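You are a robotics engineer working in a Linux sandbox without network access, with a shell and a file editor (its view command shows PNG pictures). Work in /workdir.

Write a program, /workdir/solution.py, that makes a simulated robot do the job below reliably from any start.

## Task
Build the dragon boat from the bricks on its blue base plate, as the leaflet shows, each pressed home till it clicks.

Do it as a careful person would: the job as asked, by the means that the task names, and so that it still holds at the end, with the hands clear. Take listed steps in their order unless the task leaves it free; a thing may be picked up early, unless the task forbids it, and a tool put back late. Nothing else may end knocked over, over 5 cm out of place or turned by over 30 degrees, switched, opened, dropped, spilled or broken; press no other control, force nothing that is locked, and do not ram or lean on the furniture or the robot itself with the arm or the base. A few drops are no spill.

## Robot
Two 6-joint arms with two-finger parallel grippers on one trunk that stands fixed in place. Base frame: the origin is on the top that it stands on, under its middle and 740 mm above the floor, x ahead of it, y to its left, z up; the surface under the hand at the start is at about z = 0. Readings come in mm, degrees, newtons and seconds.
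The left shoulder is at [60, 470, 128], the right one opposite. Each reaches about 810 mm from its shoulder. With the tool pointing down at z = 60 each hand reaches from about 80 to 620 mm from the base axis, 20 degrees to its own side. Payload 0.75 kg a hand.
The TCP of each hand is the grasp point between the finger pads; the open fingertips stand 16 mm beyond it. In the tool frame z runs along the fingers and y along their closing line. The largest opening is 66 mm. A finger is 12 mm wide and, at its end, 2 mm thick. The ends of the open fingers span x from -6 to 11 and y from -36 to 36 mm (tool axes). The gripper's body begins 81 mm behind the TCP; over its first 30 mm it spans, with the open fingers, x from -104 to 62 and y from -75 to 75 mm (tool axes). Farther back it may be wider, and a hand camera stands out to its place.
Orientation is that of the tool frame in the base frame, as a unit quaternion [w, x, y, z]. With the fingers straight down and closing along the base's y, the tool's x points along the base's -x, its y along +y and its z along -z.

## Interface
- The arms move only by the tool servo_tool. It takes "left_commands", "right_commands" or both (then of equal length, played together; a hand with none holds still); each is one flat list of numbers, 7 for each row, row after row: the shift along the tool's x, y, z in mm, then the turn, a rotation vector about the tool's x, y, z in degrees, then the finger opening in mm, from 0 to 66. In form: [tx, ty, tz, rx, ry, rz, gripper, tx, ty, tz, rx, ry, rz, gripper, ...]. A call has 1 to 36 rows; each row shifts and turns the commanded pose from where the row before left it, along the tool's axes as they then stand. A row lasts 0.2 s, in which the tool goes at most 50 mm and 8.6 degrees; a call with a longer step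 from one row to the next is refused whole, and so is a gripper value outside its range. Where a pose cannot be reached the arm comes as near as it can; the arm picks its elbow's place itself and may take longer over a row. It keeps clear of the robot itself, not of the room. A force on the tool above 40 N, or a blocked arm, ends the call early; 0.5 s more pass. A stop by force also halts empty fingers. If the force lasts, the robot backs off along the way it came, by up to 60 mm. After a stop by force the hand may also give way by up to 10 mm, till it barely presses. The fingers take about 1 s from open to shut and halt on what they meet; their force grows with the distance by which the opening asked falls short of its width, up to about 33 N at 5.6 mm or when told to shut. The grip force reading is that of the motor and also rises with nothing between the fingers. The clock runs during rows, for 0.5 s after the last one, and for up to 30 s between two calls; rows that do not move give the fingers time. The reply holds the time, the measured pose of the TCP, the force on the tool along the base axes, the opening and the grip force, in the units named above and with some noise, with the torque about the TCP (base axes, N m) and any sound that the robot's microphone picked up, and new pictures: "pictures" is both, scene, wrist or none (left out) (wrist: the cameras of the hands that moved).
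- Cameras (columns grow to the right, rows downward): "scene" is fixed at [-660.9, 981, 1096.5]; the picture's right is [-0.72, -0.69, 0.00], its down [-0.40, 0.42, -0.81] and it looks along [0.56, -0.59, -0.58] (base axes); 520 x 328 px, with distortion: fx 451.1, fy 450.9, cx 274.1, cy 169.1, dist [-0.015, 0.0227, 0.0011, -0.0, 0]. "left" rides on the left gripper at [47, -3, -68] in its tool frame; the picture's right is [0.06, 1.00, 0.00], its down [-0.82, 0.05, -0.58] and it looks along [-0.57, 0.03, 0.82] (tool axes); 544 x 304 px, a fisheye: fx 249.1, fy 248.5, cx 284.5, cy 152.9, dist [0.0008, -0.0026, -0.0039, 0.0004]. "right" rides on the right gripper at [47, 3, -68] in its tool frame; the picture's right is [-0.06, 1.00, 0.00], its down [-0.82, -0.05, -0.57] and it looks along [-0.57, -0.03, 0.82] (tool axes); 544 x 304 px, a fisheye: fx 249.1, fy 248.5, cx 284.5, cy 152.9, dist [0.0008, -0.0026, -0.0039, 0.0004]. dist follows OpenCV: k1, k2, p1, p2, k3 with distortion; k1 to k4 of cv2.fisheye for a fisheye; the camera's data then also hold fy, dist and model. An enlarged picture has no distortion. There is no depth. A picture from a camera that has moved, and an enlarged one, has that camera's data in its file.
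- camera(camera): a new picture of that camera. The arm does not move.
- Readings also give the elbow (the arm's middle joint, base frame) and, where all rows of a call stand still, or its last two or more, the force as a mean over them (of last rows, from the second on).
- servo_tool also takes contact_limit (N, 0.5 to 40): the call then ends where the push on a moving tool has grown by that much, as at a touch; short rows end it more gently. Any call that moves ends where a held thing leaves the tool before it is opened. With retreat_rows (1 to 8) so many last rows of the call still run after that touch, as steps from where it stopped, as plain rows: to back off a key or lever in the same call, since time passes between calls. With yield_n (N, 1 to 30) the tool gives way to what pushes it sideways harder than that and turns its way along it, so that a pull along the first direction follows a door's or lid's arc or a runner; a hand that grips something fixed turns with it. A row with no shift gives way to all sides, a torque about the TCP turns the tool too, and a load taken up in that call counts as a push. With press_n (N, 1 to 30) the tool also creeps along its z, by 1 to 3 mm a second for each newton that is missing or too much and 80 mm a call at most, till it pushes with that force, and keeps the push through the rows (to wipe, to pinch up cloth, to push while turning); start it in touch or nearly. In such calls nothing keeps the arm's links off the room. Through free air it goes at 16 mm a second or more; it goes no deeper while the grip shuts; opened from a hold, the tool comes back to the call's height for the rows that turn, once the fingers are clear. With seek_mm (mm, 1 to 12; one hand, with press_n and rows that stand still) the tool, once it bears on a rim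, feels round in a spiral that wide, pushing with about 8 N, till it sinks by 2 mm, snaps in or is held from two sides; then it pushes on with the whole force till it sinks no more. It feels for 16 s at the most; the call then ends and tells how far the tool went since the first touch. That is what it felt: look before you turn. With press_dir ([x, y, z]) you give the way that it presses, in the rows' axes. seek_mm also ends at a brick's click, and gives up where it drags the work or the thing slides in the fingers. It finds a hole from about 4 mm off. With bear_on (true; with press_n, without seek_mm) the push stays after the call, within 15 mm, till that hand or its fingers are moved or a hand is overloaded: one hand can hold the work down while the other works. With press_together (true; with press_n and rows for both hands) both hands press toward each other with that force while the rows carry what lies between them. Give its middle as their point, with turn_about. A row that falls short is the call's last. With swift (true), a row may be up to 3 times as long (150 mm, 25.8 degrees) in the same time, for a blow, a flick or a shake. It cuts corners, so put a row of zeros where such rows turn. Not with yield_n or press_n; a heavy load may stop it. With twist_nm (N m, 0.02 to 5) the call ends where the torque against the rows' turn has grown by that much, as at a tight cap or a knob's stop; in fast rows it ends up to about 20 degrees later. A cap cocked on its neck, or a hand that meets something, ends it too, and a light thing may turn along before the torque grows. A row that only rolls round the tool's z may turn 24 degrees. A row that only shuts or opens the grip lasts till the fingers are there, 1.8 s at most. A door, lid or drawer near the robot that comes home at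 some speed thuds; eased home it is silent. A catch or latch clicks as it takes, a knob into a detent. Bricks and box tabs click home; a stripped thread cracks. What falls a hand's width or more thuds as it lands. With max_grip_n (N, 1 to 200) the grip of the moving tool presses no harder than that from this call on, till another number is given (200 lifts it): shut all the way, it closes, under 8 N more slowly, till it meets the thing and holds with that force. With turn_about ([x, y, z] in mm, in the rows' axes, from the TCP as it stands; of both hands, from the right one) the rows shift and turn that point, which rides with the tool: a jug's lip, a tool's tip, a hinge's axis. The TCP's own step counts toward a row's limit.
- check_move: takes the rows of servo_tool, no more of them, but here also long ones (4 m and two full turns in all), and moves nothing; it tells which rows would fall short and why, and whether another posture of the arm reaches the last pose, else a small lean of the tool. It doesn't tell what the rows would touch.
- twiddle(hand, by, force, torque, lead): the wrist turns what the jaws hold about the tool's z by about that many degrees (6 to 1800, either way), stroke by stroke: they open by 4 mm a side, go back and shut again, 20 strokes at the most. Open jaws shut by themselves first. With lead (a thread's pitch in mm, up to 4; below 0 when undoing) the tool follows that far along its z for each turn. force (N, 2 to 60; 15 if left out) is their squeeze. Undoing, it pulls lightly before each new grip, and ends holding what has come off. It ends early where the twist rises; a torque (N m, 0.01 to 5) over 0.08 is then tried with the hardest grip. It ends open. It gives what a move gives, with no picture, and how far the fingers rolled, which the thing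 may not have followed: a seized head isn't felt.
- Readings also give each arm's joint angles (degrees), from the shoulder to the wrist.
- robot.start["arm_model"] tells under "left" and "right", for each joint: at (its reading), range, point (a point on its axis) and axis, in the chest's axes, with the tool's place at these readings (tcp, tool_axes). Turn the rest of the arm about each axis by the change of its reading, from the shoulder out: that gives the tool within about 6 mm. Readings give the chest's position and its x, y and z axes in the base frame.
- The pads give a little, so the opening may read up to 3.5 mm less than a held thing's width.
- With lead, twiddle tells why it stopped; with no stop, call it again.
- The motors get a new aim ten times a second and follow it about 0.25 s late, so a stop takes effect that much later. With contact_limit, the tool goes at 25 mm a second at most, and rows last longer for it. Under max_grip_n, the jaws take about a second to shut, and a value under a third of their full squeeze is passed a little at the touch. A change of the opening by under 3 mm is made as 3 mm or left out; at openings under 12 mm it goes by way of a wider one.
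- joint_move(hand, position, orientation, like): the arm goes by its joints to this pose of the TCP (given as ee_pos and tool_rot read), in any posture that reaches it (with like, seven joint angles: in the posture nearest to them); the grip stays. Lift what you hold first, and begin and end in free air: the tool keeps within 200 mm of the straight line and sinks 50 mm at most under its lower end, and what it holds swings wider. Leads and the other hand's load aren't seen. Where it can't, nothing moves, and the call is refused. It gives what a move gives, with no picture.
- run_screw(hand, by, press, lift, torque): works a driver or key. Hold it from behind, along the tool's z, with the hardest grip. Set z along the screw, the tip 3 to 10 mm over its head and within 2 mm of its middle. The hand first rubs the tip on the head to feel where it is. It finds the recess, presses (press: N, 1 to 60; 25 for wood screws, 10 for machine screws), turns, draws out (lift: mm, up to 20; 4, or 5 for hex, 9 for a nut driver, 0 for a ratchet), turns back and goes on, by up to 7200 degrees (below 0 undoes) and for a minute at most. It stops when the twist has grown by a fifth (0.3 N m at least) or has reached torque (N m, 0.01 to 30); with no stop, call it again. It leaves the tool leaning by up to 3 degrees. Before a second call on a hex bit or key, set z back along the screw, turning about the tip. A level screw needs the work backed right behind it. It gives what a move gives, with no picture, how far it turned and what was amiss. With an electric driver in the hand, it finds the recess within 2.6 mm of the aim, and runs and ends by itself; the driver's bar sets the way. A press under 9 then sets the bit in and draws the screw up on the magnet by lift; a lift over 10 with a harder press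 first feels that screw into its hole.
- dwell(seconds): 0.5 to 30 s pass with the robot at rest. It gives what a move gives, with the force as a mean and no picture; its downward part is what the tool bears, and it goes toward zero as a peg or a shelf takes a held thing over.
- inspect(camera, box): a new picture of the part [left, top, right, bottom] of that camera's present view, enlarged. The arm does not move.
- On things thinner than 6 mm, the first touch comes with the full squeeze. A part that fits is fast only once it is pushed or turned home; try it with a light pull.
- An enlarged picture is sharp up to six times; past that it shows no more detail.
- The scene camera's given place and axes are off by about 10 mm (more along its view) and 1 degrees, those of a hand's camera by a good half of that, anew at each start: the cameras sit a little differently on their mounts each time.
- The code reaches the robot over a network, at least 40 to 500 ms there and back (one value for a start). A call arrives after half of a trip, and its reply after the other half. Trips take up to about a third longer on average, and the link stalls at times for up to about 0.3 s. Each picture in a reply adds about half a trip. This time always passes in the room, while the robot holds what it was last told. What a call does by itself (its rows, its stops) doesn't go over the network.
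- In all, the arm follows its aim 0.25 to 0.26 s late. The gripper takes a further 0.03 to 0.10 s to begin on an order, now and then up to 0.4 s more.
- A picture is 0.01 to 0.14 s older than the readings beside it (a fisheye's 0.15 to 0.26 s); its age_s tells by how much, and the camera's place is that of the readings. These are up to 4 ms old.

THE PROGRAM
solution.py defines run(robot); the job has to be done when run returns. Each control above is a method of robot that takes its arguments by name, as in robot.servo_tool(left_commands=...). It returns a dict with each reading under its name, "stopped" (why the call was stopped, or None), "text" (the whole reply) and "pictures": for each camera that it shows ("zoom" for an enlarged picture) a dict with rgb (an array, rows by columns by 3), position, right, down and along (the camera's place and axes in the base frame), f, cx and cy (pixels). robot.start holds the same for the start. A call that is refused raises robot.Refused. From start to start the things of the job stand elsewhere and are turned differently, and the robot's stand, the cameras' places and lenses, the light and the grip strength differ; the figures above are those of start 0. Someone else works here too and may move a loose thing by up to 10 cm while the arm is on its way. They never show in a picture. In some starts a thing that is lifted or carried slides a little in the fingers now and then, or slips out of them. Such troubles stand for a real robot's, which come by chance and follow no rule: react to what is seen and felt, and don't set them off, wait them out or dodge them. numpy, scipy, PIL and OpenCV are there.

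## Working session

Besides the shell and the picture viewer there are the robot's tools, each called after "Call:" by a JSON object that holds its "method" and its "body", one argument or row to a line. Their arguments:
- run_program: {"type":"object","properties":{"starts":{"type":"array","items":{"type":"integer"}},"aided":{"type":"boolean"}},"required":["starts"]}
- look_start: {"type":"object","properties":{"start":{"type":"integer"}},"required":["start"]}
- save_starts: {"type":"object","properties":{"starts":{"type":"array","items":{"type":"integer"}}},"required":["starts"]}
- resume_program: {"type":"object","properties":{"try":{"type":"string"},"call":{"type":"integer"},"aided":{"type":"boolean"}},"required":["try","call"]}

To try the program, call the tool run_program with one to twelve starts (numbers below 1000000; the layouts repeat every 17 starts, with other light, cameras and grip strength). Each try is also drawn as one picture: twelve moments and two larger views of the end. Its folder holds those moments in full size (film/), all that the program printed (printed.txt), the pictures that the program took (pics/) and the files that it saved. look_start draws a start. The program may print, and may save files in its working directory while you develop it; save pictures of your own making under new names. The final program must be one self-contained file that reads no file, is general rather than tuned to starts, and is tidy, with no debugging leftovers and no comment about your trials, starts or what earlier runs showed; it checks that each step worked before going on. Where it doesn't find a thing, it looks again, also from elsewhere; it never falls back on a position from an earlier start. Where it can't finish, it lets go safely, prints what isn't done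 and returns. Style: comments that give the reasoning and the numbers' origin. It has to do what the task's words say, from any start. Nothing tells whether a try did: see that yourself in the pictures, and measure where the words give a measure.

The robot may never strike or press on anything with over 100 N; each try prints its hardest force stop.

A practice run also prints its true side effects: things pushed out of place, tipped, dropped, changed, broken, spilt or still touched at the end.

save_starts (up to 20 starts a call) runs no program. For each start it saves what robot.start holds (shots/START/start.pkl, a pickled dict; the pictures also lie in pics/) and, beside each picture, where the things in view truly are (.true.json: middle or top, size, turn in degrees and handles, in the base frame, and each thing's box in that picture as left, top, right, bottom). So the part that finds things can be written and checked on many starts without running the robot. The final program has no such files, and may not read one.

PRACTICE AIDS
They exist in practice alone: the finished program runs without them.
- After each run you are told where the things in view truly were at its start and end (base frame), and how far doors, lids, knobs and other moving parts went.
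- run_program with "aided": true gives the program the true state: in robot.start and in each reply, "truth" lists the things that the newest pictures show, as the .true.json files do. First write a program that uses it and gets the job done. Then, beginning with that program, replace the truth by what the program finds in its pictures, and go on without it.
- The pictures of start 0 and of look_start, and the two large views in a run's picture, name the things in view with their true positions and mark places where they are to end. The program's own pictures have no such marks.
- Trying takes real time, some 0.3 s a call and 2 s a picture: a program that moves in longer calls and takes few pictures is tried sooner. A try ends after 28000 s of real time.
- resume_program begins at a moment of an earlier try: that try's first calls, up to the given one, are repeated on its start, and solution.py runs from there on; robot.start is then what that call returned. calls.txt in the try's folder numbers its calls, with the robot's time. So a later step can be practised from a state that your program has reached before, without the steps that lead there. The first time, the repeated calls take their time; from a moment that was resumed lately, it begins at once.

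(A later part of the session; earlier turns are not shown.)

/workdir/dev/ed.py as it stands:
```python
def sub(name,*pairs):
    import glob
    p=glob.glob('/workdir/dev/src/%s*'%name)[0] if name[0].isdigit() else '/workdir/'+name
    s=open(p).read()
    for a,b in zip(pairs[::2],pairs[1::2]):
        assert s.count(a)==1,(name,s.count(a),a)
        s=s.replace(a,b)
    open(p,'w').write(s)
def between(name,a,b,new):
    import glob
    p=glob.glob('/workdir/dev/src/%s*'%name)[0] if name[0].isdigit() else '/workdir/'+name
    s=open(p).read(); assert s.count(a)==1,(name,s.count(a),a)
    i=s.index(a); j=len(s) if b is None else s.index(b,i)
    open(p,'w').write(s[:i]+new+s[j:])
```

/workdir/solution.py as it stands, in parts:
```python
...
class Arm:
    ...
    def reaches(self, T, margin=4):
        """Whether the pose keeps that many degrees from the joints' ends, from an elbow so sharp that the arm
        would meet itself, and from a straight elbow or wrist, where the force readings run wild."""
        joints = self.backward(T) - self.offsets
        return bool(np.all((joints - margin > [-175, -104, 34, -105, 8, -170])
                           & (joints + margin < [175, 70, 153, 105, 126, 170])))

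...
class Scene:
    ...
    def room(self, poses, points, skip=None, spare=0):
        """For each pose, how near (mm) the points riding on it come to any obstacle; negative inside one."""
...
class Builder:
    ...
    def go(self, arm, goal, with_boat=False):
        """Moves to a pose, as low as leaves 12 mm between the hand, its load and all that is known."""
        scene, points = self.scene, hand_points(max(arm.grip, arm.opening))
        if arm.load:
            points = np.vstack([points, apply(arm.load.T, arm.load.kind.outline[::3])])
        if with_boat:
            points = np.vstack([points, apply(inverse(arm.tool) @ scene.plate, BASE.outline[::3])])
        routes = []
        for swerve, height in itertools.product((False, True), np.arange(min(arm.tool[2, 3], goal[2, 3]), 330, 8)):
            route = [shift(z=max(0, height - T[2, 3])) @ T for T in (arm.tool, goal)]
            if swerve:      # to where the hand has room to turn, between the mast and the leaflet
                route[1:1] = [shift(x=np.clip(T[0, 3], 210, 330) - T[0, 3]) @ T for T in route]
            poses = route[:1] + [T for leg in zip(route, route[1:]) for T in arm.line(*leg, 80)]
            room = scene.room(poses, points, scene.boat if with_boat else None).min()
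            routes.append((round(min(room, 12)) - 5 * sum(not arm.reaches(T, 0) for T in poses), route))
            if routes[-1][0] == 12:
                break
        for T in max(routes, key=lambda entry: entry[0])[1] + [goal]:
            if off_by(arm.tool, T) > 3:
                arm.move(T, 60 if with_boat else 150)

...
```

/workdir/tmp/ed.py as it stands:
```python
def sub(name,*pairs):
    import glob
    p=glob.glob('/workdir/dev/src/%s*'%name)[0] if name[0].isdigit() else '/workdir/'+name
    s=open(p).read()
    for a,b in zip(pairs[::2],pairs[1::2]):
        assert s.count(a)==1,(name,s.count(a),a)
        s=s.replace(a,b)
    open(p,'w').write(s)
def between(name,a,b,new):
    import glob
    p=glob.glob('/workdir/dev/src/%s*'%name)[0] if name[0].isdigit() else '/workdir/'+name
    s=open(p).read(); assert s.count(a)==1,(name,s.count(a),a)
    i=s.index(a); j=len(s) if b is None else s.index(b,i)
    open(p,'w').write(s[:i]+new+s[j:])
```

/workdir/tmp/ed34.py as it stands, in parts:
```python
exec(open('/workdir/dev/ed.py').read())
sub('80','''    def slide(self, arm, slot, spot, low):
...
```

```bash
cd /workdir && cat dev/src/10_geom.py dev/src/40_arm.py
```

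```text
"""Builds the dragon boat on its blue base plate, brick by brick in the leaflet's order.

The arms' readings are off by millimetres and degrees, and a brick only goes on within half a
millimetre of its place. So all is done by eye and by feel:

1. The hand cameras look at the plate from many sides, which tells the arms' errors.
2. They survey the mat. Parts are found by their studs and placed by fitting their edges.
3. A plate that hangs over the mat's edge would tip under a press, so it is first moved onto the mat.
4. Each brick is taken, and put down and taken again if that arm or grip cannot press it. It is lined
   up in a picture that shows both it and the boat, slid on the studs till it drops, and pushed till
   it clicks. Another picture then has to show it level at its place.

Whatever goes otherwise raises a Mishap: the hands draw clear, look again and go on from what they see.
"""
import copy
import itertools

import cv2
import numpy as np
from scipy.ndimage import binary_fill_holes
from scipy.optimize import least_squares
from scipy.spatial.transform import Rotation


# ---------------------------------------------------------------- rigid poses
# A pose is a 4x4 matrix; lengths are mm, and angles degrees unless said otherwise.

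def pose(rotation=np.eye(3), position=(0, 0, 0)):
    T = np.eye(4)
    T[:3, :3], T[:3, 3] = rotation, position
    return T


def shift(x=0.0, y=0.0, z=0.0):
    return pose(position=(x, y, z))


def turn(x=0.0, y=0.0, z=0.0):
    return pose(Rotation.from_rotvec([x, y, z], degrees=True).as_matrix())


def nudge(v):
    """The pose of a six-vector: shift, then rotation vector."""
    return shift(*v[:3]) @ turn(*v[3:])


def six(T):
    """The six-vector of a pose."""
    return np.r_[T[:3, 3], Rotation.from_matrix(T[:3, :3]).as_rotvec(degrees=True)]


def inverse(T):
    return pose(T[:3, :3].T, -T[:3, :3].T @ T[:3, 3])


def apply(T, points):
    return np.asarray(points, float) @ T[:3, :3].T + T[:3, 3]


def unit(v):
    return v / (np.linalg.norm(v, axis=-1, keepdims=True) + 1e-12)


def norm(v):
    return np.linalg.norm(v, axis=-1)


def wrap(angle):
    return (angle + 180) % 360 - 180


def heading(T):
    return np.degrees(np.arctan2(T[1, 0], T[0, 0]))


def lean(T):
    """Angle between a pose's z and the vertical."""
    return np.degrees(np.arccos(np.clip(T[2, 2], -1, 1)))


def flat(x, y, z, yaw):
    return shift(x, y, z) @ turn(z=yaw)


def off_by(T, goal):
    """How far a pose is from its goal. A degree counts as a millimetre, as it moves the end of a long
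    brick nearly that much; height matters less."""
    return norm(six(inverse(goal) @ T) * [1, 1, 0.6, 1, 1, 1])


# ---------------------------------------------------------------- the arms
# Link lengths are those of robot.start['arm_model']. The joints are, from the shoulder out:
# azimuth, shoulder, elbow, forearm roll, wrist pitch and tool roll.
UPPER_ARM, FOREARM, HAND = np.array([60.0, 0, 300]), 300.0, 199.6
DOWN = turn(y=180)      # fingers down, closing along y; the camera then looks toward +x
TIP = np.array([3.5, 0, 16])    # middle of the fingertips in the tool frame
PADS = 1.5      # the pads give, so that the opening reads this much less than a held brick's width
# Friction lets a joint rest this far to either side of its aim.
SLACK = np.array([0.2, 0.6, 0.35, 0.13, 0.1, 0.2])
# N m for each degree between aim and reading, from the force readings during a push.
STIFFNESS = np.array([4.0, 4.5, 3.9, 1.5, 1.4, 1.0])
# N: enough to drop a brick onto its studs, and little enough to slide it there. The force
# reading shows the joints' friction on top of it.
TOUCH, FRICTION = 3.0, 3.0
# Parts of the camera's view to enlarge: far and wide, and close with the fingertips.
WIDE, CLOSE = [145, 0, 425, 10], [165, 0, 405, 190]


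def finger_corners(opening, side, back):
    """Corners of a finger's cross-section `back` mm behind its tip, from its outline in pictures."""
    return np.array([[x, side * (opening / 2 + y), TIP[2] - back]
                     for x in (8.1 + 0.25 * back, -1.2 - 0.345 * back)
                     for y in (0.095 * back, 3.0 + 0.32 * back)])


def hand_points(opening):
    """Points on the hand's outside in the tool frame, from pictures that one hand took of the other."""
    points = [[x, side * (opening / 2 + y), TIP[2] - back] for side in (1, -1) for back in range(0, 64, 4)
              for x in np.linspace(-1.2 - 0.45 * back, 8.1 + 0.35 * back, 3) for y in (0.1 * back, 2.5 + 0.44 * back)]
    # The undersides of the fingers' rail, of the hand's camera and of the housing opposite it, each with
    # 6 mm to spare; then the back of that housing, and the wrist.
    for x, y, z in (((-30, 25), 78, -66), ((25, 62), 15, -67), ((-115, -40), 33, -91),
                    ((-115, 62), 33, -140), ((-45, 45), 33, -200)):
        points += [[a, b, z] for a in np.linspace(*x, 5) for b in np.linspace(-y, y, y // 6 + 1)]
    return np.array(points)


def finger_outline(opening):
    """The edges that outline the two black fingers as their own camera sees them."""
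    shape, to_camera = Shape(), unit(np.array([1.0, 0, -1]))
    for side in (1, -1):
        tip, root = finger_corners(opening, side, 0), finger_corners(opening, side, 40)
        for a, b, outside in ((tip[1], root[1], (1, 0, 1)), (tip[2], root[2], (0, -side, 0)),
                              (tip[0], tip[2], (0, -side, 0))):
            shape.add_points(np.linspace(a, b, 14)[1:-1], unit(b - a), to_camera, to_camera, outside)
    return shape


class Mishap(Exception):
    """Something did not go as planned; the step is begun again."""


# A picture that shows nothing usable leaves the arithmetic with empty arrays; that is a mishap too.
MISHAPS = (Mishap, ValueError, IndexError, cv2.error)


class Link:
    """The robot's controls, and a count of the bricks that sit fast, going by what its microphone hears."""

    def __init__(self, robot):
        self.robot, self.fast = robot, 0

    def call(self, control, **arguments):
        try:
            reply = getattr(self.robot, control)(**arguments)
        except self.robot.Refused as refusal:
            raise Mishap(f'a call was refused ({refusal})') from None
        # A sound is told in the first reply after it, whichever control that is.
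        heard = ' '.join(line for line in reply['text'].splitlines() if line.startswith('heard'))
        self.fast += heard.count('click') - heard.count('pop')
        return reply


class Arm:
    """One arm with its gripper and camera. All poses are true ones: the readings corrected
    by `offsets` (errors of the joints' zeros), with the camera at `mount` in the tool frame."""

    def __init__(self, link, side):
        self.link, self.side, self.sign = link, side, 1 if side == 'left' else -1
        self.shoulder = np.array([60.0, 470.0 * self.sign, 128.0])
        self.offsets = np.zeros(6)
        self.note(link.robot.start)
        self.aim, self.grip, self.load, self.thrust = self.joints, 66.0, None, 0
        self.mount = self.finger_mount = inverse(self.tool) @ camera_pose(link.robot.start['pictures'][side])

    def forward(self, joints):
        upper = turn(z=joints[0]) @ turn(y=joints[1])
        return (shift(*self.shoulder) @ upper @ shift(*UPPER_ARM) @ turn(y=joints[2]) @ shift(z=FOREARM)
                @ turn(z=joints[3]) @ turn(y=joints[4]) @ turn(z=joints[5]) @ shift(z=HAND))

    def backward(self, T):
        """Joint angles for a pose, elbow up; the arm is straight where that is out of reach."""
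        wrist = T[:3, 3] - HAND * T[:3, 2] - self.shoulder
        far, upper, crook = norm(wrist), norm(UPPER_ARM), np.arctan2(UPPER_ARM[0], UPPER_ARM[2])
        rise = np.arccos(np.clip((upper ** 2 + far ** 2 - FOREARM ** 2) / (2 * upper * far), -1, 1))
        bend = np.arccos(np.clip((far ** 2 - upper ** 2 - FOREARM ** 2) / (2 * upper * FOREARM), -1, 1))
        arm = np.degrees([np.arctan2(wrist[1], wrist[0]), np.arctan2(norm(wrist[:2]), wrist[2]) - rise - crook,
                          bend + crook])
        M = inverse(turn(z=arm[0]) @ turn(y=arm[1] + arm[2])) @ T
        return np.r_[arm, np.degrees([np.arctan2(M[1, 2], M[0, 2]), np.arccos(M[2, 2]),
                                      np.arctan2(M[2, 1], -M[2, 0])])]

    def reaches(self, T, margin=4):
        """Whether the pose keeps that many degrees from the joints' ends, from an elbow so sharp that the arm
        would meet itself, and from a straight elbow or wrist, where the force readings run wild."""
        joints = self.backward(T) - self.offsets
        return bool(np.all((joints - margin > [-175, -104, 34, -105, 8, -170])
                           & (joints + margin < [175, 70, 153, 105, 126, 170])))

    @property
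    def tool(self):
        return self.forward(self.joints + self.offsets)

    @property
    def held(self):
        """The load's pose."""
        return self.tool @ self.load.T

    def note(self, reply):
        """Takes over a reply's readings. The joints are worked out from the pose: that is given to 0.1 mm,
        while the joints' own 0.1 degrees are nearly a millimetre at the hand."""
        w, x, y, z = reply[self.side + '_tool_rot']
        self.joints = self.backward(pose(Rotation.from_quat([x, y, z, w]).as_matrix(), reply[self.side + '_ee_pos']))
        self.opening, self.force = reply[self.side + '_gripper_width'], np.array(reply[self.side + '_wrist_force'])

    def send(self, aims):
        """Plays the joint aims, one a row. Returns why the call was cut short, if it was."""
        # The first may lie more than a row from the last aim, if the arm has fallen short of that.
        aims = [*np.linspace(self.aim, aims[0], int(np.abs(aims[0] - self.aim).max() / 2.5) + 2)[1:], *aims[1:]]
        for first in range(0, len(aims), 36):
            batch = aims[first:first + 36]
            poses = [self.forward(aim) for aim in (self.aim, *batch)]
            rows = [[*six(inverse(before) @ after), self.grip] for before, after in zip(poses, poses[1:])]
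            reply = self.link.call('servo_tool', **{self.side + '_commands': np.ravel(rows).tolist()})
            self.note(reply)
            # After a stop the robot goes on from the measured pose.
            self.aim = self.joints if reply['stopped'] else batch[-1]
            if reply['stopped']:
                return reply['stopped']
        return None

    def line(self, start, goal, speed=150):
        """Poses along the straight way, one for each row, eased in and out; speed in mm/s."""
        change = self.backward(goal) - self.backward(start)
        spin = change[0] - change[5]    # the way round that keeps the tool roll within its range
        tilt = six(turn(z=-spin) @ pose(goal[:3, :3] @ start[:3, :3].T))[3:]
        way = goal[:3, 3] - start[:3, 3]
        # The middle rows are 1.3 times the mean, and must stay under the 8.6 degrees a row may turn.
        count = int(1.3 * max(norm(way) / (0.2 * speed), (abs(spin) + norm(tilt)) / 6.5)) + 1
        even = np.arange(1, count + 1) / count
        return [shift(*start[:3, 3] + s * way) @ turn(z=s * spin) @ turn(*s * tilt) @ pose(start[:3, :3])
                for s in even - 0.3 * np.sin(2 * np.pi * even) / (2 * np.pi)]

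    def lead(self, goal, speed):
        """Aims that lead each joint toward the goal by its slack, and the aims at which it would stay there."""
        path = np.array([self.backward(T) for T in self.line(self.tool, goal, speed)]) - self.offsets
        before, way, aims = self.joints, np.zeros(6), []
        moves = np.abs(path - before).max(0) > 0.03
        for joints, last in zip(path, [before, *path]):
            way = np.where(moves & (np.abs(joints - last) > 0.003), np.sign(joints - last), way)
            aims.append(np.where(moves, joints, before) + way * SLACK)
        return aims, np.where(moves, path[-1], before)

    def play(self, aims):
        stopped = self.send(aims)
        if stopped:
            raise Mishap(stopped)

    def stroke(self, goal, speed):
        """One straight move through free air."""
        before = self.joints
        aims, rest = self.lead(goal, speed)
        # The still rows let the arm catch up, and come to rest before a picture, which is 0.26 s old at worst.
        self.play(aims + [aims[-1]] * 3 + [rest] * 3)
        # A joint that ends a little off its place was aimed otherwise than reckoned: believe half of that.
        self.aim = rest + 0.5 * np.clip(self.joints - rest, -0.6, 0.6) * (rest != before)

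    def move(self, goal, speed=150, within=None):
        """Goes straight to the pose; with `within` (mm) it goes on correcting until it is that near,
        unless it bears on something: then each correction would only press harder."""
        for _ in range(8 if within else 1):
            self.stroke(goal, speed)
            if within and off_by(self.tool, goal) < within or self.force[2] > 14:
                break

    def gearing(self):
        """How the fingertips shift (mm) and turn (degrees) along the base's axes with a degree of each joint."""
        point, undo = apply(self.tool, TIP), inverse(self.tool)
        steps = [self.forward(self.joints + self.offsets + step) @ undo for step in 0.01 * np.eye(6)]
        return np.array([np.r_[apply(step, point) - point, six(step)[3:]] for step in steps]).T / 0.01

    def bend(self, force):
        """How far each joint's aim must be past its place for the hand to bear straight down with that force.

        Merely aiming lower would also shove sideways, by a third of the force, as the joints give unequally.
        """
        return -force * np.degrees(self.gearing()[2]) / 1000 / STIFFNESS

    def touch_down(self, goal):
        """Goes down to a pose in which the load meets the work, and leaves it bearing lightly."""
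        aims, _ = self.lead(goal, 15)
        self.play(aims + [aims[-1] + self.bend(TOUCH)] * 4)
        self.bear(TOUCH + FRICTION)

    def bearing_aim(self):
        """The aim that brings the downward force reading to `thrust`, or to at most 4 N more."""
        return self.aim + self.bend(np.clip(self.force[2], self.thrust, self.thrust + 4) - self.force[2])

    def bear(self, thrust):
        """Bears down with that force, as read, from now on."""
        self.thrust = thrust
        for _ in range(3):
            if self.force[2] < thrust - 1:
                self.play([self.bearing_aim()] * 2)

    def rub(self, way, yaw, afresh):
        """Draws a load that bears lightly by a level shift and turn, at 3 mm/s so that it has time to drop
        onto studs. Only the wrist moves: it has the least friction, and it does not upset the push."""
        change = np.r_[0, 0, 0, np.linalg.solve(self.gearing()[[0, 1, 5], 3:], [*way, yaw])]
        # A joint that has not followed keeps its lead, up to 0.8 degrees: 5 N is enough for a tower of bricks.
        lead = np.clip(0 if afresh else (self.aim - self.joints) * np.sign(change), SLACK, 0.8)
        start = np.r_[self.bearing_aim()[:3], self.joints[3:]] + np.sign(change) * lead
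        self.play(np.linspace(start, start + change, int(norm(way) / 0.6) + 2))

    def push(self, goal, force):
        """Presses straight down to a pose with about that force (N). Returns why it was cut short, if it was."""
        deep = self.backward(goal) - self.offsets + self.bend(force)
        deep[1] += SLACK[1]     # going down is nearly all the shoulder's work
        return self.send([*np.linspace(self.aim, deep, 6)[1:], *[deep] * 3])

    def ease(self):
        """Takes the push off without moving."""
        self.send([*np.linspace(self.aim, self.joints, 4)[1:], self.joints])

        self.grip = opening
        self.send([self.aim] * 5)

    def back_off(self, height=35):
        """Rises from a press, however deep that has left the aim; in free air aim and reading agree again."""
        start = self.forward(self.aim)
        self.send([self.backward(T) for T in self.line(start, shift(z=height) @ start, 50)])
        self.aim = self.joints

    def outward(self, point):
        """The heading from the shoulder to a point."""
        return np.degrees(np.arctan2(point[1] - self.shoulder[1], point[0] - self.shoulder[0]))

    def viewpoints(self, target, distance, yaw, tilt):
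        """Tool poses that put a point in the middle of the wide view, which lies 30 degrees off the
        lens's axis: the pose asked for, then others that lean out or in for want of reach."""
        hand = turn(z=yaw) @ DOWN @ turn(*tilt)
        hand = shift(*-apply(hand @ self.mount @ turn(x=30), [0, 0, distance])) @ hand
        for angle in (0, -10, 10, -20, 20, -30, -40):
            yield flat(*target, self.outward(target)) @ turn(y=angle) @ hand

    def look(self, box, past_fingers=True):
        """An enlarged picture, in which what the fingers and the load cover is marked as not free."""
        picture = Picture(self.link.call('inspect', camera=self.side, box=box)['pictures']['zoom'])
        picture.eye = self.tool @ self.mount
        for side in (1, -1) if past_fingers else ():
            corners = np.vstack([finger_corners(self.opening, side, back) for back in (0, 60)])
            picture.cover(apply(inverse(self.mount), corners))
        if self.load:
            if box is CLOSE:
                self.load.doubts = 0 if self.track_load(picture) else self.load.doubts + 1
            picture.cover(apply(inverse(self.mount) @ self.load.T, self.load.kind.extremes))
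        return picture

    def track_load(self, picture):
        """Finds how the load sits in the fingers now; it can slide and turn in the pads' plane only.
        Returns whether it was found."""
        kind, before = self.load.kind, self.load.T
        axes = np.abs(before[:3, :3].T)
        spread = np.r_[axes @ [4, 0.4, 4], axes @ [0.6, 6, 5 if kind.form == 'round' else 0.6]]
        fits = []
        for slides in ([(0, 0, 0)] + [(3 * x, 3 * z, 0) for x, z, _ in SIDEWAYS] + [(0, 0, 5), (0, 0, -5)],
                       itertools.product(range(-12, 13, 4), range(-8, 13, 4), range(-30, 31, 10))):
            for x, z, pitch in slides:
                start = shift(*TIP + [x, 0, z]) @ turn(y=pitch) @ shift(*-TIP) @ before
                T, quality = fit(picture, kind, inverse(self.mount) @ start, spread, (1.8, 1.2, 0.8, 0.5))
                # Where two fit alike, it has not moved.
                fits.append((quality - 0.03 * min(norm(six(inverse(before) @ self.mount @ T)) / 3, 1), self.mount @ T))
            quality, T = max(fits, key=lambda entry: entry[0])
            if quality > 0.62:
                self.load.T = T
                return True
        return False
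```

```bash
cd /workdir && cat dev/src/60_scene.py; cat dev/mk.sh
```

```text
# ---------------------------------------------------------------- the scene
MAT_HALF = np.array([160.0, 380.0])     # half the mat's depth and width, from pictures


def inside(T, half, points):
    """How far (mm) points lie inside the rectangle of that half size about T; negative outside."""
    return (half - np.abs(apply(inverse(T), points)[..., :2])).min(-1)


def like(T, kind, other):
    """Of the poses in which a part looks as it does at T, the one turned most like `other`."""
    return max((T @ turn(z=a) for a in kind.turns), key=lambda X: X[:3, 0] @ other[:3, 0])


def find_mat(pictures):
    """The pose of the mat-sized rectangle that takes in most grey and least else."""
    cell, found = 4, []
    grid = np.mgrid[0:700:cell, -600:600:cell, MAT:MAT + 1].reshape(3, 700 // cell, -1).transpose(1, 2, 0)
    greys = [has_colour(picture.rgb, 'grey').astype(np.float32) * 2 - 1 for picture in pictures]
    for yaw in np.arange(-4, 4.1, 0.5):     # the robot stands nearly square to the table
        votes, looks = 0, 1e-3
        for picture, grey in zip(pictures, greys):
            points = apply(inverse(picture.eye) @ turn(z=yaw), grid)
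            shown = picture.shows(points)
            votes, looks = votes + shown * picture.sample(grey, picture.project(points)), looks + shown
        size = tuple(int(2 * half / cell) + 1 for half in MAT_HALF[::-1])
        share = cv2.blur(votes / looks, size, borderType=cv2.BORDER_CONSTANT)
        found.append((share.max(), turn(z=yaw) @ shift(*grid.reshape(-1, 3)[share.argmax()])))
    return max(found, key=lambda entry: entry[0])[1]


class Scene:
    """What is where, as last seen. `built` and `todo` list kinds with their poses on the plate;
    `lost` is where a brick last was that has gone missing since the last search."""

    def __init__(self):
        self.plate = self.mat = self.lost = None
        self.loose, self.built, self.todo = [], [], leaflet_slots()
        self.boat, self.bricks = Shape().add(BASE, np.eye(4)), Shape()

    def add_built(self, part):
        self.loose.remove(part)
        self.built.append(self.todo.pop(0))
        self.boat.add(*self.built[-1])
        self.bricks.add(*self.built[-1])

    def add_loose(self, new):
        """Notes a sighting, unless it is of a brick that is built in."""
        if self.bricks.holds(apply(inverse(self.plate), new.middle)):
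            return
        self.loose = [part for part in self.loose if not part.clashes(new)] + [new]
        # One more than the leaflet needs means that the one seen longest ago has been moved.
        for part in self.of_kind(new.kind)[:-self.wanted(new.kind)]:
            self.loose.remove(part)

    def fit_on_boat(self, picture, kind, T):
        """Fits a brick about a pose on the plate, by the edges that the bricks round it leave in view."""
        shape = copy.copy(kind)
        shape.solids = kind.solids + Shape().add(self.bricks, inverse(T)).solids
        T, quality = fit_in_place(picture, shape, self.plate @ T, (2,) * 6)
        return inverse(self.plate) @ T, quality

    def lose(self, part):
        self.loose.remove(part)
        self.lost = part.middle

    def of_kind(self, kind):
        return [part for part in self.loose if part.kind is kind]

    def wanted(self, kind):
        return sum(other is kind for other, _ in self.todo)

    def alike(self, kind):
        """A kind, and then the others of its colour that are still wanted."""
        return [kind] + [other for other in KINDS
                         if other is not kind and other.colour == kind.colour and self.wanted(other)]

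    def slot_for(self, kind):
        return next(slot for other, slot in self.todo if other is kind)

    def missing(self):
        return [kind for kind in KINDS if len(self.of_kind(kind)) < self.wanted(kind)]

    def over_plate(self, point, margin=0):
        return inside(self.plate, BASE.half, point) > -margin

    def ground(self, points):
        """The height of the mat or the table under points."""
        return MAT * (inside(self.mat, MAT_HALF, points) > 0)

    def may_lie(self, part):
        """Whether a part is neither under the table, nor higher than another brick or the boat can bear it."""
        lowest = apply(part.T, part.kind.extremes)[:, 2].min()
        return lowest > -8 and (lowest < MAT + 30 or self.over_plate(part.middle, 10))

    def parts(self, skip=None):
        """Every part with its pose; `skip` is a loose one, or the boat, to be left out."""
        parts = [(part.kind, part.T) for part in self.loose if part is not skip]
        if self.plate is not None and skip is not self.boat:
            parts += [(BASE, self.plate)] + [(kind, self.plate @ slot) for kind, slot in self.built]
        return parts

    def obstacles(self, skip, spare):
        """Boxes round all that a hand must keep off, as (poses of their middles, half sizes).
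        Those round the bricks of the boat are `spare` mm larger all round."""
        boxes = [(np.eye(4), [50, 50, 1000])]      # the robot's mast
        if self.mat is not None:
            # The leaflet's board stands 12 mm behind the mat and leans back by 30 degrees.
            boxes.append((self.mat @ shift(MAT_HALF[0] + 12, 0, 0) @ turn(y=30) @ shift(x=50), [50, 320, 330]))
        for kind, T in self.parts(skip):
            half = np.array([*kind.half, (kind.height + STUD_H) / 2])
            aboard = spare and kind is not BASE and self.over_plate(T[:3, 3])
            boxes.append((T @ shift(z=half[2]), half + spare * aboard))
        return np.array([T for T, _ in boxes]), np.array([half for _, half in boxes], float)

    def room(self, poses, points, skip=None, spare=0):
        """For each pose, how near (mm) the points riding on it come to any obstacle; negative inside one."""
        boxes, halves = self.obstacles(skip, spare)
        rooms = []
        for T in poses:
            gaps = np.abs((apply(T, points) - boxes[:, None, :3, 3]) @ boxes[:, :3, :3]) - halves[:, None]
            rooms.append((norm(np.maximum(gaps, 0)) + np.minimum(gaps.max(2), 0)).min())
        return np.array(rooms)

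    def note_bricks(self, picture, level=0):
        """Brings the upright loose bricks up to date from a picture: those on the mat, or at that level on the boat."""
        kinds = [kind for kind in KINDS if self.wanted(kind)]
        found = recognise(picture, kinds, MAT + level, apply(self.plate, self.boat.studs))
        for kind, T, quality in sorted(found, key=lambda entry: entry[2]):
            part = Part(kind, T)
            # A poor sighting is better than none, but does not replace an earlier one.
            if (not level or self.over_plate(T[:3, 3])) and (quality > 0.65 or not any(map(part.clashes, self.loose))):
                self.add_loose(part)

    def clues(self, picture, kind, skip=None):
        """What may belong to a brick of that kind and to no known part: edges, pixels of its colour,
        and the pixels that are clear of other bricks."""
        bricks, plate = np.zeros((2, *picture.free.shape), bool)
        for other, T in self.parts(skip):
            # Grown by 9 pixels, some 5 mm, for what two looks may differ by.
            known = plate if other is BASE else bricks
            known |= grown(outline_mask(picture, other, T), 9) & has_colour(picture.rgb, other.colour)
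        # The hollow of a brick that lies on its back is too dark to show its colour.
        colour = binary_fill_holes(has_colour(picture.rgb, kind.colour)) & ~bricks & ~plate
        solid = ~grown(~colour, 2)      # without glints and thin fringes
        return edge_map(picture) * grown(solid, 4), colour, ~grown(bricks, 3)

    def find_strays(self, picture, kind):
        """Yields the unknown bricks of that kind's colour that seem to show in any attitude, with their quality."""
        edges, colour, clear = self.clues(picture, kind)
        pixels = strays(edges * clear, kind, picture.f / (picture.eye[2, 3] - MAT))
        # The leaflet, just behind the mat, has pictures of bricks.
        pixels = pixels[apply(inverse(self.mat), picture.on_level(pixels, MAT + 10))[:, 0] < MAT_HALF[0] + 15]
        for pixel in pixels[:6]:
            points = [picture.on_level([pixel], MAT + height)[0] for height in (10, 35, 60, 90)]
            points = points[:1] + [point for point in points[1:] if self.over_plate(point, 10)]
            stray, quality = match_anyhow(picture, self.alike(kind), edges, colour, points)
            if stray and self.may_lie(stray) and not any(map(stray.clashes, self.loose)):
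                yield stray, quality

    def find_again(self, picture, part):
        """What lies about where a part was seen, in any attitude and of any kind of its colour; None if nothing."""
        kinds = self.alike(part.kind)
        for kind, T, quality in recognise(picture, kinds, part.T[2, 3], apply(self.plate, self.boat.studs)):
            if quality > (0.7 if kind is part.kind else 0.8) and part.clashes(Part(kind, T)):
                return Part(kind, T)
        edges, colour, _ = self.clues(picture, part.kind, part)
        found, _ = match_anyhow(picture, kinds, edges, colour, [part.middle], part.T)
        return found if found and self.may_lie(found) else None

    def blue_match(self, picture, plate, pixels, blue):
        """How well the pixels that are blue agree with the plate lying at that pose (0 to 1)."""
        points = apply(inverse(plate), picture.on_level(pixels, plate[2, 3] + PLATE_H))
        bare = inside(np.eye(4), BASE.half, points) > 0
        bare[bare] = ~self.bricks.hides(points[bare], apply(inverse(plate), picture.eye[:3, 3]))
        return (bare & blue).sum() / max((bare | blue).sum(), 1)

    def grid_guess(self, picture):
        """A level pose near the plate's last one that lines up with the blue studs now in view."""
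        marks = stud_marks(picture, self.plate[2, 3] + BASE.studs[0, 2])
        marks = marks[has_colour(np.median(rim_colours(picture, marks), 1), 'blue')] if len(marks) else marks
        level = flat(*self.plate[:3, 3], heading(self.plate))
        spots = apply(inverse(level), marks) @ [1, 1j, 0]
        steps = (spots[:, None] - spots).ravel()
        # Fourth powers make the steps to all four neighbours point the same way.
        twist = np.angle((steps[np.abs(np.abs(steps) - PITCH) < 2] ** 4).sum(), deg=True) / 4
        level = level @ turn(z=twist)
        phases = np.exp(2j * np.pi * (apply(inverse(level), marks)[:, :2] / PITCH - 0.5)).sum(0)
        return level @ shift(*np.angle(phases) / (2 * np.pi) * PITCH)

    def plate_guesses(self, picture):
        """Yields poses to fit the plate from. A bare one is the same either way round; the head is then
        put to the robot's right, as the leaflet has it."""
        if not self.built:
            for _, T, _ in recognise(picture, [BASE]):
                yield like(T, BASE, turn(z=-90) if self.plate is None else self.plate)
        if self.plate is not None:
            yield self.plate
            yield self.grid_guess(picture)

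    def note_boat(self, picture):
        """Brings the plate's pose up to date from a picture. Returns whether the picture shows it."""
        picture = copy.copy(picture)
        for part in self.loose:
            picture.cover(apply(inverse(picture.eye) @ part.T, part.kind.extremes))
        pixels = np.argwhere(picture.free[::8, ::8])[:, ::-1] * 8
        blue = has_colour(picture.rgb[pixels[:, 1], pixels[:, 0]], 'blue')
        unmoved = None
        for T in self.plate_guesses(picture):
            # The studs fit just as well a whole pitch off; the blue outline tells which place is right.
            for _ in range(12):
                T, quality = fit_in_place(picture, self.boat, T, (5, 5, 5, 3, 3, 3))
                if unmoved is None and quality > 0.75 and self.plate is not None and off_by(T, self.plate) < 6:
                    unmoved = T
                tries = [T] + [T @ shift(*PITCH * np.array(way)) for way in SIDEWAYS]
                match = [self.blue_match(picture, X, pixels, blue) for X in tries]
                # With the plate's ends out of view all match alike, so it takes more to leave where it last lay.
                if max(match) < match[0] + (0.05 if T is unmoved else 0.01):
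                    break
                T = tries[np.argmax(match)]
            if quality > 0.6 and match[0] > 0.7 and blue.sum() > 60:
                self.plate = T
                return True
        # Close to a tall boat little blue shows, and that in shadow; but then its bricks leave no doubt.
        if unmoved is not None and self.built:
            self.plate = unmoved
        return self.plate is not None and self.plate is unmoved
#!/bin/bash
# mk.sh [experiment.py]: builds solution.py from the sources (+ debugging + experiment)
cd /workdir
if [ "$1" = final ]; then cat dev/src/*.py > solution.py; else cat dev/src/*.py dev/debug.py $1 > solution.py; fi
python -c "import ast;ast.parse(open('solution.py').read())"
```

```bash
cd /workdir && cat dev/src/70_plan.py; cat dev/src/50_calibrate.py
```

```text
# ---------------------------------------------------------------- planning
NEAR = 70       # a brick this near to another may be in the fingers' way
ABOVE = 30      # height from which a brick is lined up: its underside clears a neighbour's studs (23.6)


def grip_at(point, yaw=0, tilt=0):
    """The tool's pose in a part's frame: the fingertips at that point, leaning about their closing line."""
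    return flat(*point, yaw) @ DOWN @ turn(y=tilt) @ shift(*-TIP)


def tilt_of(G):
    """How far a tool leans about its closing line; positive with the camera's side up."""
    return np.degrees(np.arctan2(G[2, 0], -G[2, 2]))


def grip_point(kind):
    """Where the fingertips hold a brick: over the middle of what will bear it, and above the studs beside
    its place. Only the thin oars have to be taken a little lower than those studs' tops."""
    return np.array([-PITCH / 2 if kind.columns == 3 else 0, 0, 3.7 if kind is BROWN else 7])


def width_in(kind, grip):
    """A part's size along the closing line."""
    return np.ptp(kind.extremes @ grip[:3, 1])


def quarters(T):
    """How many quarter turns a part is from standing upright."""
    return round(lean(T) / 90)


def fit_to_press(kind, grip):
    """Whether a brick so held can be pressed home: upright, across its rows and near the right point."""
    off = np.abs(apply(grip, TIP) - grip_point(kind))
    return lean(grip) > 172 and abs(grip[1, 1]) > 0.97 and off[0] < 6 and off[2] < (2 if kind is BROWN else 5)


def can_work(arm, G):
    """Whether the arm reaches a tool pose and the way in to it."""
    return arm.reaches(G) and arm.reaches(G @ shift(z=-45))


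def can_press(arm, kind, grip, place):
    """With its elbow bent by less than 55 degrees an arm wobbles up and down too much to feel for studs."""
    return (fit_to_press(kind, grip) and can_work(arm, place @ grip)
            and arm.backward(place @ grip)[2] - arm.offsets[2] > 55)


def serves(arm, kind, place):
    """Whether an arm could press a brick home at that place, given the right grip."""
    return any(can_press(arm, kind, grip_at(grip_point(kind), yaw), place) for yaw in (0, 180))


def opening_for(scene, G, width, part=None):
    """The widest opening, 3 to 8 mm a side, that leaves the hand clear of other things, and the room left."""
    # A loose brick may be brushed, but a touch on the boat can lever a joint open.
    spare = 0 if part and scene.over_plate(part.middle) else 6
    for opening in np.minimum(width + np.array([16, 12, 9, 6]), 66):
        room = scene.room([G @ shift(z=-back) for back in (0, 15, 30)], hand_points(opening), part, spare).min()
        if room > 2.5:
            break
    # A brick may be seen up to 5 mm too low, and the hand that follows it is then no lower in truth.
    points = apply(G, hand_points(opening))
    return opening, min(room, (points[:, 2] - scene.ground(points)).min() + 5)


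def letting_go(kind, grip):
    """How to set a part so held on a level surface, so that it ends as near upright as the hand's bulk allows.

    Returns its pose as the fingers open and once it has settled, with the fingertips over the origin,
    and how far its middle sinks in between.
    """
    tilts = tilt_of(grip) + np.arange(0, 360, 2)
    ups = np.array([np.sin(np.radians(tilts)), 0 * tilts, -np.cos(np.radians(tilts))])    # in the tool frame
    body, hand = shift(*-TIP) @ inverse(grip), hand_points(width_in(kind, grip) + 8) - TIP
    floors = (apply(body, kind.extremes) @ ups).min(0)
    heights = apply(body, [0, 0, 0.6 * kind.height]) @ ups - floors     # being hollow, it is top-heavy

    def resting(end):
        """It rolls downhill, and on over any ridge within 12 degrees, such as its studs' rims."""
        while (lower := min((end, *range(end - 6, end + 7)), key=lambda n: heights[n % len(tilts)])) != end:
            end = lower
        return end % len(tilts)

    options = []
    # The hand has to stay above the surface even if it leans 3 degrees (0.05) more than meant.
    for start in np.flatnonzero((hand @ ups + 0.05 * hand[:, 2:] > np.minimum(floors, -1)).all(0)):
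        end = resting(start)
        chancy = not resting(start - 3) == end == resting(start + 3)      # near a tipping point
        options.append((chancy, round(abs(wrap(2 * end)) / 90), heights[start] - heights[end], start, end))
    _, _, fall, *ends = min(options)
    return *(shift(z=-floors[n]) @ DOWN @ turn(y=tilts[n]) @ body for n in ends), fall


class Hold:
    """A way for an arm to take a part. `T` is the part's pose, turned as the grip has it."""

    def __init__(self, arm, part, T, grip):
        self.arm, self.part, self.T, self.grip = arm, part, T, grip

    def detours(self, place):
        """How often the brick must at least be put down again before it can be pressed home at that place:
        once for a better grip, twice if this arm cannot press there. Righting it does not count."""
        kind = self.part.kind
        if quarters(self.T):
            return int(quarters(letting_go(kind, self.grip)[1]) >= quarters(self.T))
        return 0 if can_press(self.arm, kind, self.grip, place) else 1 if serves(self.arm, kind, place) else 2


def grips(kind, T):
    """Yields ways to grip a part that lies at T, in its own frame.

    An upright one is taken from above; a leaning hand reaches farther, and a crosswise one or one near its end
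    may fit where the other does not. A toppled one is taken along a level line across it, about which the
    hand can then turn it: the hand may lean by 50 degrees toward its camera and by 38 toward its housing.
    """
    toppled, end = quarters(T) > 0, kind.half[0] - PITCH
    yaws = np.arange(0, 360, 90) + (toppled and kind.form == 'round') * np.degrees(np.arctan2(T[2, 1], T[2, 0]))
    for yaw, along in [(yaw, 0) for yaw in yaws] + [(0, end), (180, end)] * (kind.columns > 3):
        point = grip_point(kind) + [along, 0, 0]
        if toppled:
            point[2] = kind.height / 2
        if yaw % 180:
            # Crosswise, a pad would slip off a sloping face: such a brick is taken by its low end.
            point = [0, 0, SLOPE_LIP / 2 - 0.5 if kind.form == 'slope' else point[2]]
        square = T @ grip_at(point, yaw)
        if lean(T) < 15:
            yield from (grip_at(point, yaw, tilt) for tilt in (0, 15, -15, 30, -30))
        elif abs(square[2, 1]) < 0.7:
            yield from (grip_at(point, yaw, tilt - tilt_of(square)) for tilt in (0, 20, 30, 38, -25, -40, -50))


def holds(arms, part):
    """Yields the ways to take a brick that are within reach."""
    for T in (part.T @ turn(z=angle) for angle in part.kind.turns):
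        for grip in grips(part.kind, T):
            if width_in(part.kind, grip) < (64 if quarters(T) else 56):
                yield from (Hold(arm, part, T, grip) for arm in arms if can_work(arm, T @ grip))


def choose_hold(scene, arms, parts, berth):
    """The best way to take one of the parts, given where the plate is to lie; None if there is none."""
    options = []
    for hold in (hold for part in parts for hold in holds(arms, part)):
        arm, kind, G = hold.arm, hold.part.kind, hold.T @ hold.grip
        room, place = opening_for(scene, G, width_in(kind, hold.grip), hold.part)[1], berth @ scene.slot_for(kind)
        detours = hold.detours(place)
        # In rising order of weight: little wrist roll and lean, the brick and its place near the arm, a grip
        # at its middle, room for the fingers, two full walls, and as few detours as may be; for a toppled one
        # a short fall, and ending nearer upright.
        cost = (abs(arm.backward(G)[5]) / 50 + (180 - lean(G)) / 5 + norm(G[:3, 3] - arm.shoulder) / 100
                + 10 * max(0, 2.5 - room) + 20 * (kind.form == 'slope') * abs(hold.grip[0, 1])
                + (0, 110, 130)[detours] + norm(apply(hold.grip, TIP)[:2]) / 4)
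        if quarters(hold.T):
            release, settled, fall = letting_go(kind, hold.grip)
            cost += (180 - lean(release @ hold.grip)) / 3 + 6 * min(fall, 15) + 100 * quarters(settled)
        elif not detours:
            cost += norm(place[:3, 3] - arm.shoulder) / 10
        if room > -3:
            options.append((cost, hold))
    return min(options, key=lambda option: option[0])[1] if options else None


def lies_well(scene, plate, margin):
    """Whether the plate lies level with the mat under the boat's whole keel and that far round it."""
    keel = apply(plate, [[x, 0, 0] for x in (-6 * PITCH, 6 * PITCH)])
    return lean(plate) < 2.5 and inside(scene.mat, MAT_HALF, keel).min() > margin


def in_the_way(scene, plate):
    """The loose bricks that are within 6 mm of the plate's outline, were it to lie there."""
    return [part for part in scene.loose
            if inside(plate, BASE.half, apply(part.T, part.kind.outline[::3])).max() > -6]


def choose_berth(scene, arms):
    """Where the plate is to lie: where it is, if no press can tip it there and all its places are in reach.
    Else near there, square between the arms, with few bricks to be cleared."""
    # The keel is a pitch wide to either side, and a plate that is still bare will creep by some 12 mm.
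    if lies_well(scene, scene.plate, PITCH + 12 * (not scene.built)) and all(
            any(serves(arm, kind, scene.plate @ slot) for arm in arms) for kind, slot in scene.todo):
        return scene.plate
    options = []
    for x, y, yaw in itertools.product(range(180, 290, 5), range(-120, 121, 10), range(-115, -64, 5)):
        T = flat(x, y, MAT, yaw)
        if lies_well(scene, T, PITCH + 20):
            options.append((norm(T[:2, 3] - scene.plate[:2, 3]) + 2 * abs(y) + 1.5 * abs(yaw + 90), T))
    options.sort(key=lambda option: option[0])
    _, berth = min(options[:600], key=lambda option: option[0] + 60 * len(in_the_way(scene, option[1])))
    return like(berth, BASE, scene.plate)


def choose_boat_grip(scene, arms, berth):
    """An arm, a grip on the plate and the opening that passes round it: by four rows of its middle studs
    while it is bare, later by a brick near its middle."""
    ways = [(slot @ grip_at(grip_point(kind), yaw), 42) for kind, slot in scene.built for yaw in (0, 180)
            if kind is not BROWN] or [(grip_at((0, 0, PLATE_H + 0.8), yaw), 61) for yaw in range(0, 360, 90)]
    options = []
    for arm, (grip, opening) in itertools.product(arms, ways):
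        ends = ((scene.plate @ grip, None if scene.built else scene.boat), (berth @ grip, scene.boat))
        if all(can_work(arm, G) and scene.room([G], hand_points(opening), skip)[0] > 2 for G, skip in ends):
            cost = abs(arm.backward(berth @ grip)[5]) + norm(scene.plate[:3, 3] - arm.shoulder) + 5 * norm(grip[:2, 3])
            options.append((cost, arm, grip, opening))
    return min(options, key=lambda option: option[0])[1:] if options else None


def free_spots(scene, arm, near, berth):
    """Yields the load's poses, as it is let go and once it has settled, at free spots on the mat that the arm
    can reach; those nearest to a point first."""
    kind, grip = arm.load.kind, inverse(arm.load.T)
    release, settled, _ = letting_go(kind, grip)
    x, y = np.mgrid[-MAT_HALF[0]:MAT_HALF[0]:10, -MAT_HALF[1]:MAT_HALF[1]:10]
    points = apply(scene.mat, np.c_[x.ravel(), y.ravel(), 0 * x.ravel()])
    points = points[scene.room([shift(*point) for point in points], [[0, 0, 3]]) > kind.half.min() + 6]
    if kind is not scene.todo[0][0]:
        # It is being cleared out of the way, perhaps that of the fingers to the next brick.
        for part in scene.of_kind(scene.todo[0][0]):
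            points = points[norm(points - part.middle) > NEAR + 10]
    outline, hand = apply(settled, kind.outline[::2]), hand_points(width_in(kind, grip) + 8)
    # One that is let go leaning may tumble on, so it is kept farther from the boat.
    gap = 12 + 30 * (lean(release) > 10)
    for point, yaw in itertools.product(points[np.argsort(norm(points - near))], range(0, 360, 30)):
        T = flat(*point, yaw)
        G = T @ release @ grip
        if (inside(scene.mat, MAT_HALF, apply(T, outline)).min() > 4 and can_work(arm, G)
                and inside(berth, BASE.half, apply(T, outline)).max() < -gap and scene.room([T], outline)[0] > 6
                and scene.room([G, G @ shift(z=-ABOVE)], hand, spare=6).min() > 4):
            yield T @ release, T @ settled


def choose_spot(scene, arms, arm, berth):
    """Where to put down the arm's load: where it can be taken up again with the fewest detours, even if it ends
    8 mm farther from the taking arm than meant. The plate lies, or is to lie, at `berth`."""
    kind = arm.load.kind
    place = berth @ scene.slot_for(kind)
    best, fewest = None, 3
    for spot in itertools.islice(free_spots(scene, arm, (2 * place[:3, 3] + arm.tool[:3, 3]) / 3, berth), 0, 2500, 5):
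        best = best or spot
        for hold in holds(arms, Part(kind, spot[1])):
            G, detours = hold.T @ hold.grip, hold.detours(place)
            if (detours < fewest and can_work(hold.arm, shift(*8 * unit(G[:3, 3] - hold.arm.shoulder)) @ G)
                    and opening_for(scene, G, width_in(kind, hold.grip))[1] > 2.5):
                best, fewest = spot, detours
        if not fewest:
            break
    return best


# ---------------------------------------------------------------- calibration

def find_fingers(arm):
    """Sets the camera's mount from where the open fingers show. Returns whether they were found."""
    picture, outline = arm.look(CLOSE, past_fingers=False), finger_outline(arm.opening)
    given = inverse(arm.mount)
    # The mount may be a centimetre off, and twice that along the view: first seek the shift
    # with which it is darkest just inside the outline.
    guesses = np.mgrid[-17:18:1.2, -17:18:1.2, -30:31:2.5].reshape(3, -1).T
    light = np.log(picture.rgb.max(2) + np.float32(10))
    outside, inside = (picture.sample(light, picture.project(
        apply(given, outline.points + way * outline.bright) + guesses[:, None])) for way in (0.9, -0.9))
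    guess = guesses[np.minimum(outside - inside, 0.6).mean(1).argmax()]
    T, quality = fit(picture, outline, shift(*guess) @ given, (3, 3, 3, 0.3, 0.3, 0.3), (1.5, 1, 0.7, 0.5))
    if quality > 0.7:
        arm.mount = arm.finger_mount = inverse(T)
    return quality > 0.7


def solve_arms(arms, series):
    """Finds the joints' zero errors and the cameras' tilts that make all sightings of the plate agree.

    Each series lists (arm, joint readings, plate in the camera's frame) while the plate lay still.
    Returns the plate's pose in the last series and the worst disagreement in mm.
    """
    guesses = [arm.forward(joints + arm.offsets) @ arm.mount @ seen for arm, joints, seen in (s[0] for s in series)]

    def unpack(v):
        parts = dict(zip(arms, v[:24].reshape(2, 12)))
        mounts = {arm: shift(*TIP) @ nudge(p[6:]) @ shift(*-TIP) @ arm.finger_mount for arm, p in parts.items()}
        return parts, mounts, [T @ nudge(w) for T, w in zip(guesses, v[24:].reshape(-1, 6))]

    def misses(v):
        parts, mounts, plates = unpack(v)
        # A sighting is good to 0.4 mm and 0.15 degrees. The plate lies as level as that, unless it
        # hangs over the mat's edge: so a large tilt stops counting.
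        gaps = [six(inverse(plate) @ arm.forward(joints + parts[arm][:6]) @ mounts[arm] @ seen)
                for plate, sightings in zip(plates, series) for arm, joints, seen in sightings]
        tilts = np.degrees([T[2, :2] for T in plates]).ravel() / 0.15
        return np.r_[(gaps / np.repeat([0.4, 0.15], 3)).ravel(), tilts / np.sqrt(1 + (tilts / 3) ** 2),
                     [(T[2, 3] - MAT) / 0.5 for T in plates], v[:24] / np.tile(np.repeat([3, 3, 0.5, 0.7], 3), 2)]

    start = np.r_[arms[0].offsets, np.zeros(6), arms[1].offsets, np.zeros(6 + 6 * len(series))]
    result = least_squares(misses, start)
    parts, mounts, plates = unpack(result.x)
    for arm in arms:
        arm.offsets, arm.mount = parts[arm][:6], mounts[arm]
    return plates[-1], 0.4 * np.abs(result.fun[:6 * sum(map(len, series))]).max()
```

```bash
cd /workdir && python - <<'E'
exec(open('/workdir/dev/ed.py').read())
sub('80', '''        """Moves to a pose, as low as leaves 12 mm between the hand, its load and all that is known."""
''', '''        """Moves to a pose, as low as leaves 20 mm between the hand, its load and all that is known.
        The soft joints stray by up to a centimetre on the way, so 12 mm must do where the arm reaches no higher."""
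''', '''            room = scene.room(poses, points, scene.boat if with_boat else None).min()
            routes.append((round(min(room, 12)) - 5 * sum(not arm.reaches(T, 0) for T in poses), route))
            if routes[-1][0] == 12:
''', '''            room = round(min(scene.room(poses, points, scene.boat if with_boat else None).min(), 20))
            routes.append(((min(room, 12) - 5 * sum(not arm.reaches(T, 0) for T in poses), room), route))
            if routes[-1][0] == (12, 20):
''')
E
dev/mk.sh final && awk 'length>120' solution.py; grep -n -i -E "debug|open\(|pickle|truth|imwrite|start [0-9]|trial|earlier run" solution.py; python -m pyflakes solution.py 2>&1 | head; wc solution.py; cp -r dev/src dev/src_033; cp solution.py dev/final_033.py; sed -n '/def go/,/def park/p' solution.py
python - <<'E'
for s in (140001,150014,160003,170016,180012,190008,200004,210013,220006,230009,240015,250002): print(s, s%17, end='; ')
E
```

```text
1285:    # A brick may be seen up to 5 mm too low, and the hand that follows it is then no lower in truth.
python3.13: No module named pyflakes
  2028  14087 106353 solution.py
    def go(self, arm, goal, with_boat=False):
        """Moves to a pose, as low as leaves 20 mm between the hand, its load and all that is known.
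        The soft joints stray by up to a centimetre on the way, so 12 mm must do where the arm reaches no higher."""
        scene, points = self.scene, hand_points(max(arm.grip, arm.opening))
        if arm.load:
            points = np.vstack([points, apply(arm.load.T, arm.load.kind.outline[::3])])
        if with_boat:
            points = np.vstack([points, apply(inverse(arm.tool) @ scene.plate, BASE.outline[::3])])
        routes = []
        for swerve, height in itertools.product((False, True), np.arange(min(arm.tool[2, 3], goal[2, 3]), 330, 8)):
            route = [shift(z=max(0, height - T[2, 3])) @ T for T in (arm.tool, goal)]
            if swerve:      # to where the hand has room to turn, between the mast and the leaflet
                route[1:1] = [shift(x=np.clip(T[0, 3], 210, 330) - T[0, 3]) @ T for T in route]
            poses = route[:1] + [T for leg in zip(route, route[1:]) for T in arm.line(*leg, 80)]
            room = round(min(scene.room(poses, points, scene.boat if with_boat else None).min(), 20))
            routes.append(((min(room, 12) - 5 * sum(not arm.reaches(T, 0) for T in poses), room), route))
            if routes[-1][0] == (12, 20):
                break
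        for T in max(routes, key=lambda entry: entry[0])[1] + [goal]:
            if off_by(arm.tool, T) > 3:
                arm.move(T, 60 if with_boat else 150)

    def park(self, arm):
140001 6; 150014 6; 160003 16; 170016 16; 180012 16; 190008 16; 200004 16; 210013 12; 220006 9; 230009 16; 240015 9; 250002 0; 
```

```bash
cd /workdir && python -c "
print([17*(9000+613*i)+l for i,l in enumerate((1,4,6,7,8,9,11,16,2,5,13,14))])
print([17*(19000+711*i)+l for i,l in enumerate((0,3,10,12,15,7,1,6,9,16,4,11))])"
```

```text
[153001, 163425, 173848, 184270, 194692, 205114, 215537, 225963, 236370, 246794, 257223, 267645]
[323000, 335090, 347184, 359273, 371363, 383442, 395523, 407615, 419705, 431799, 443874, 455968]
```

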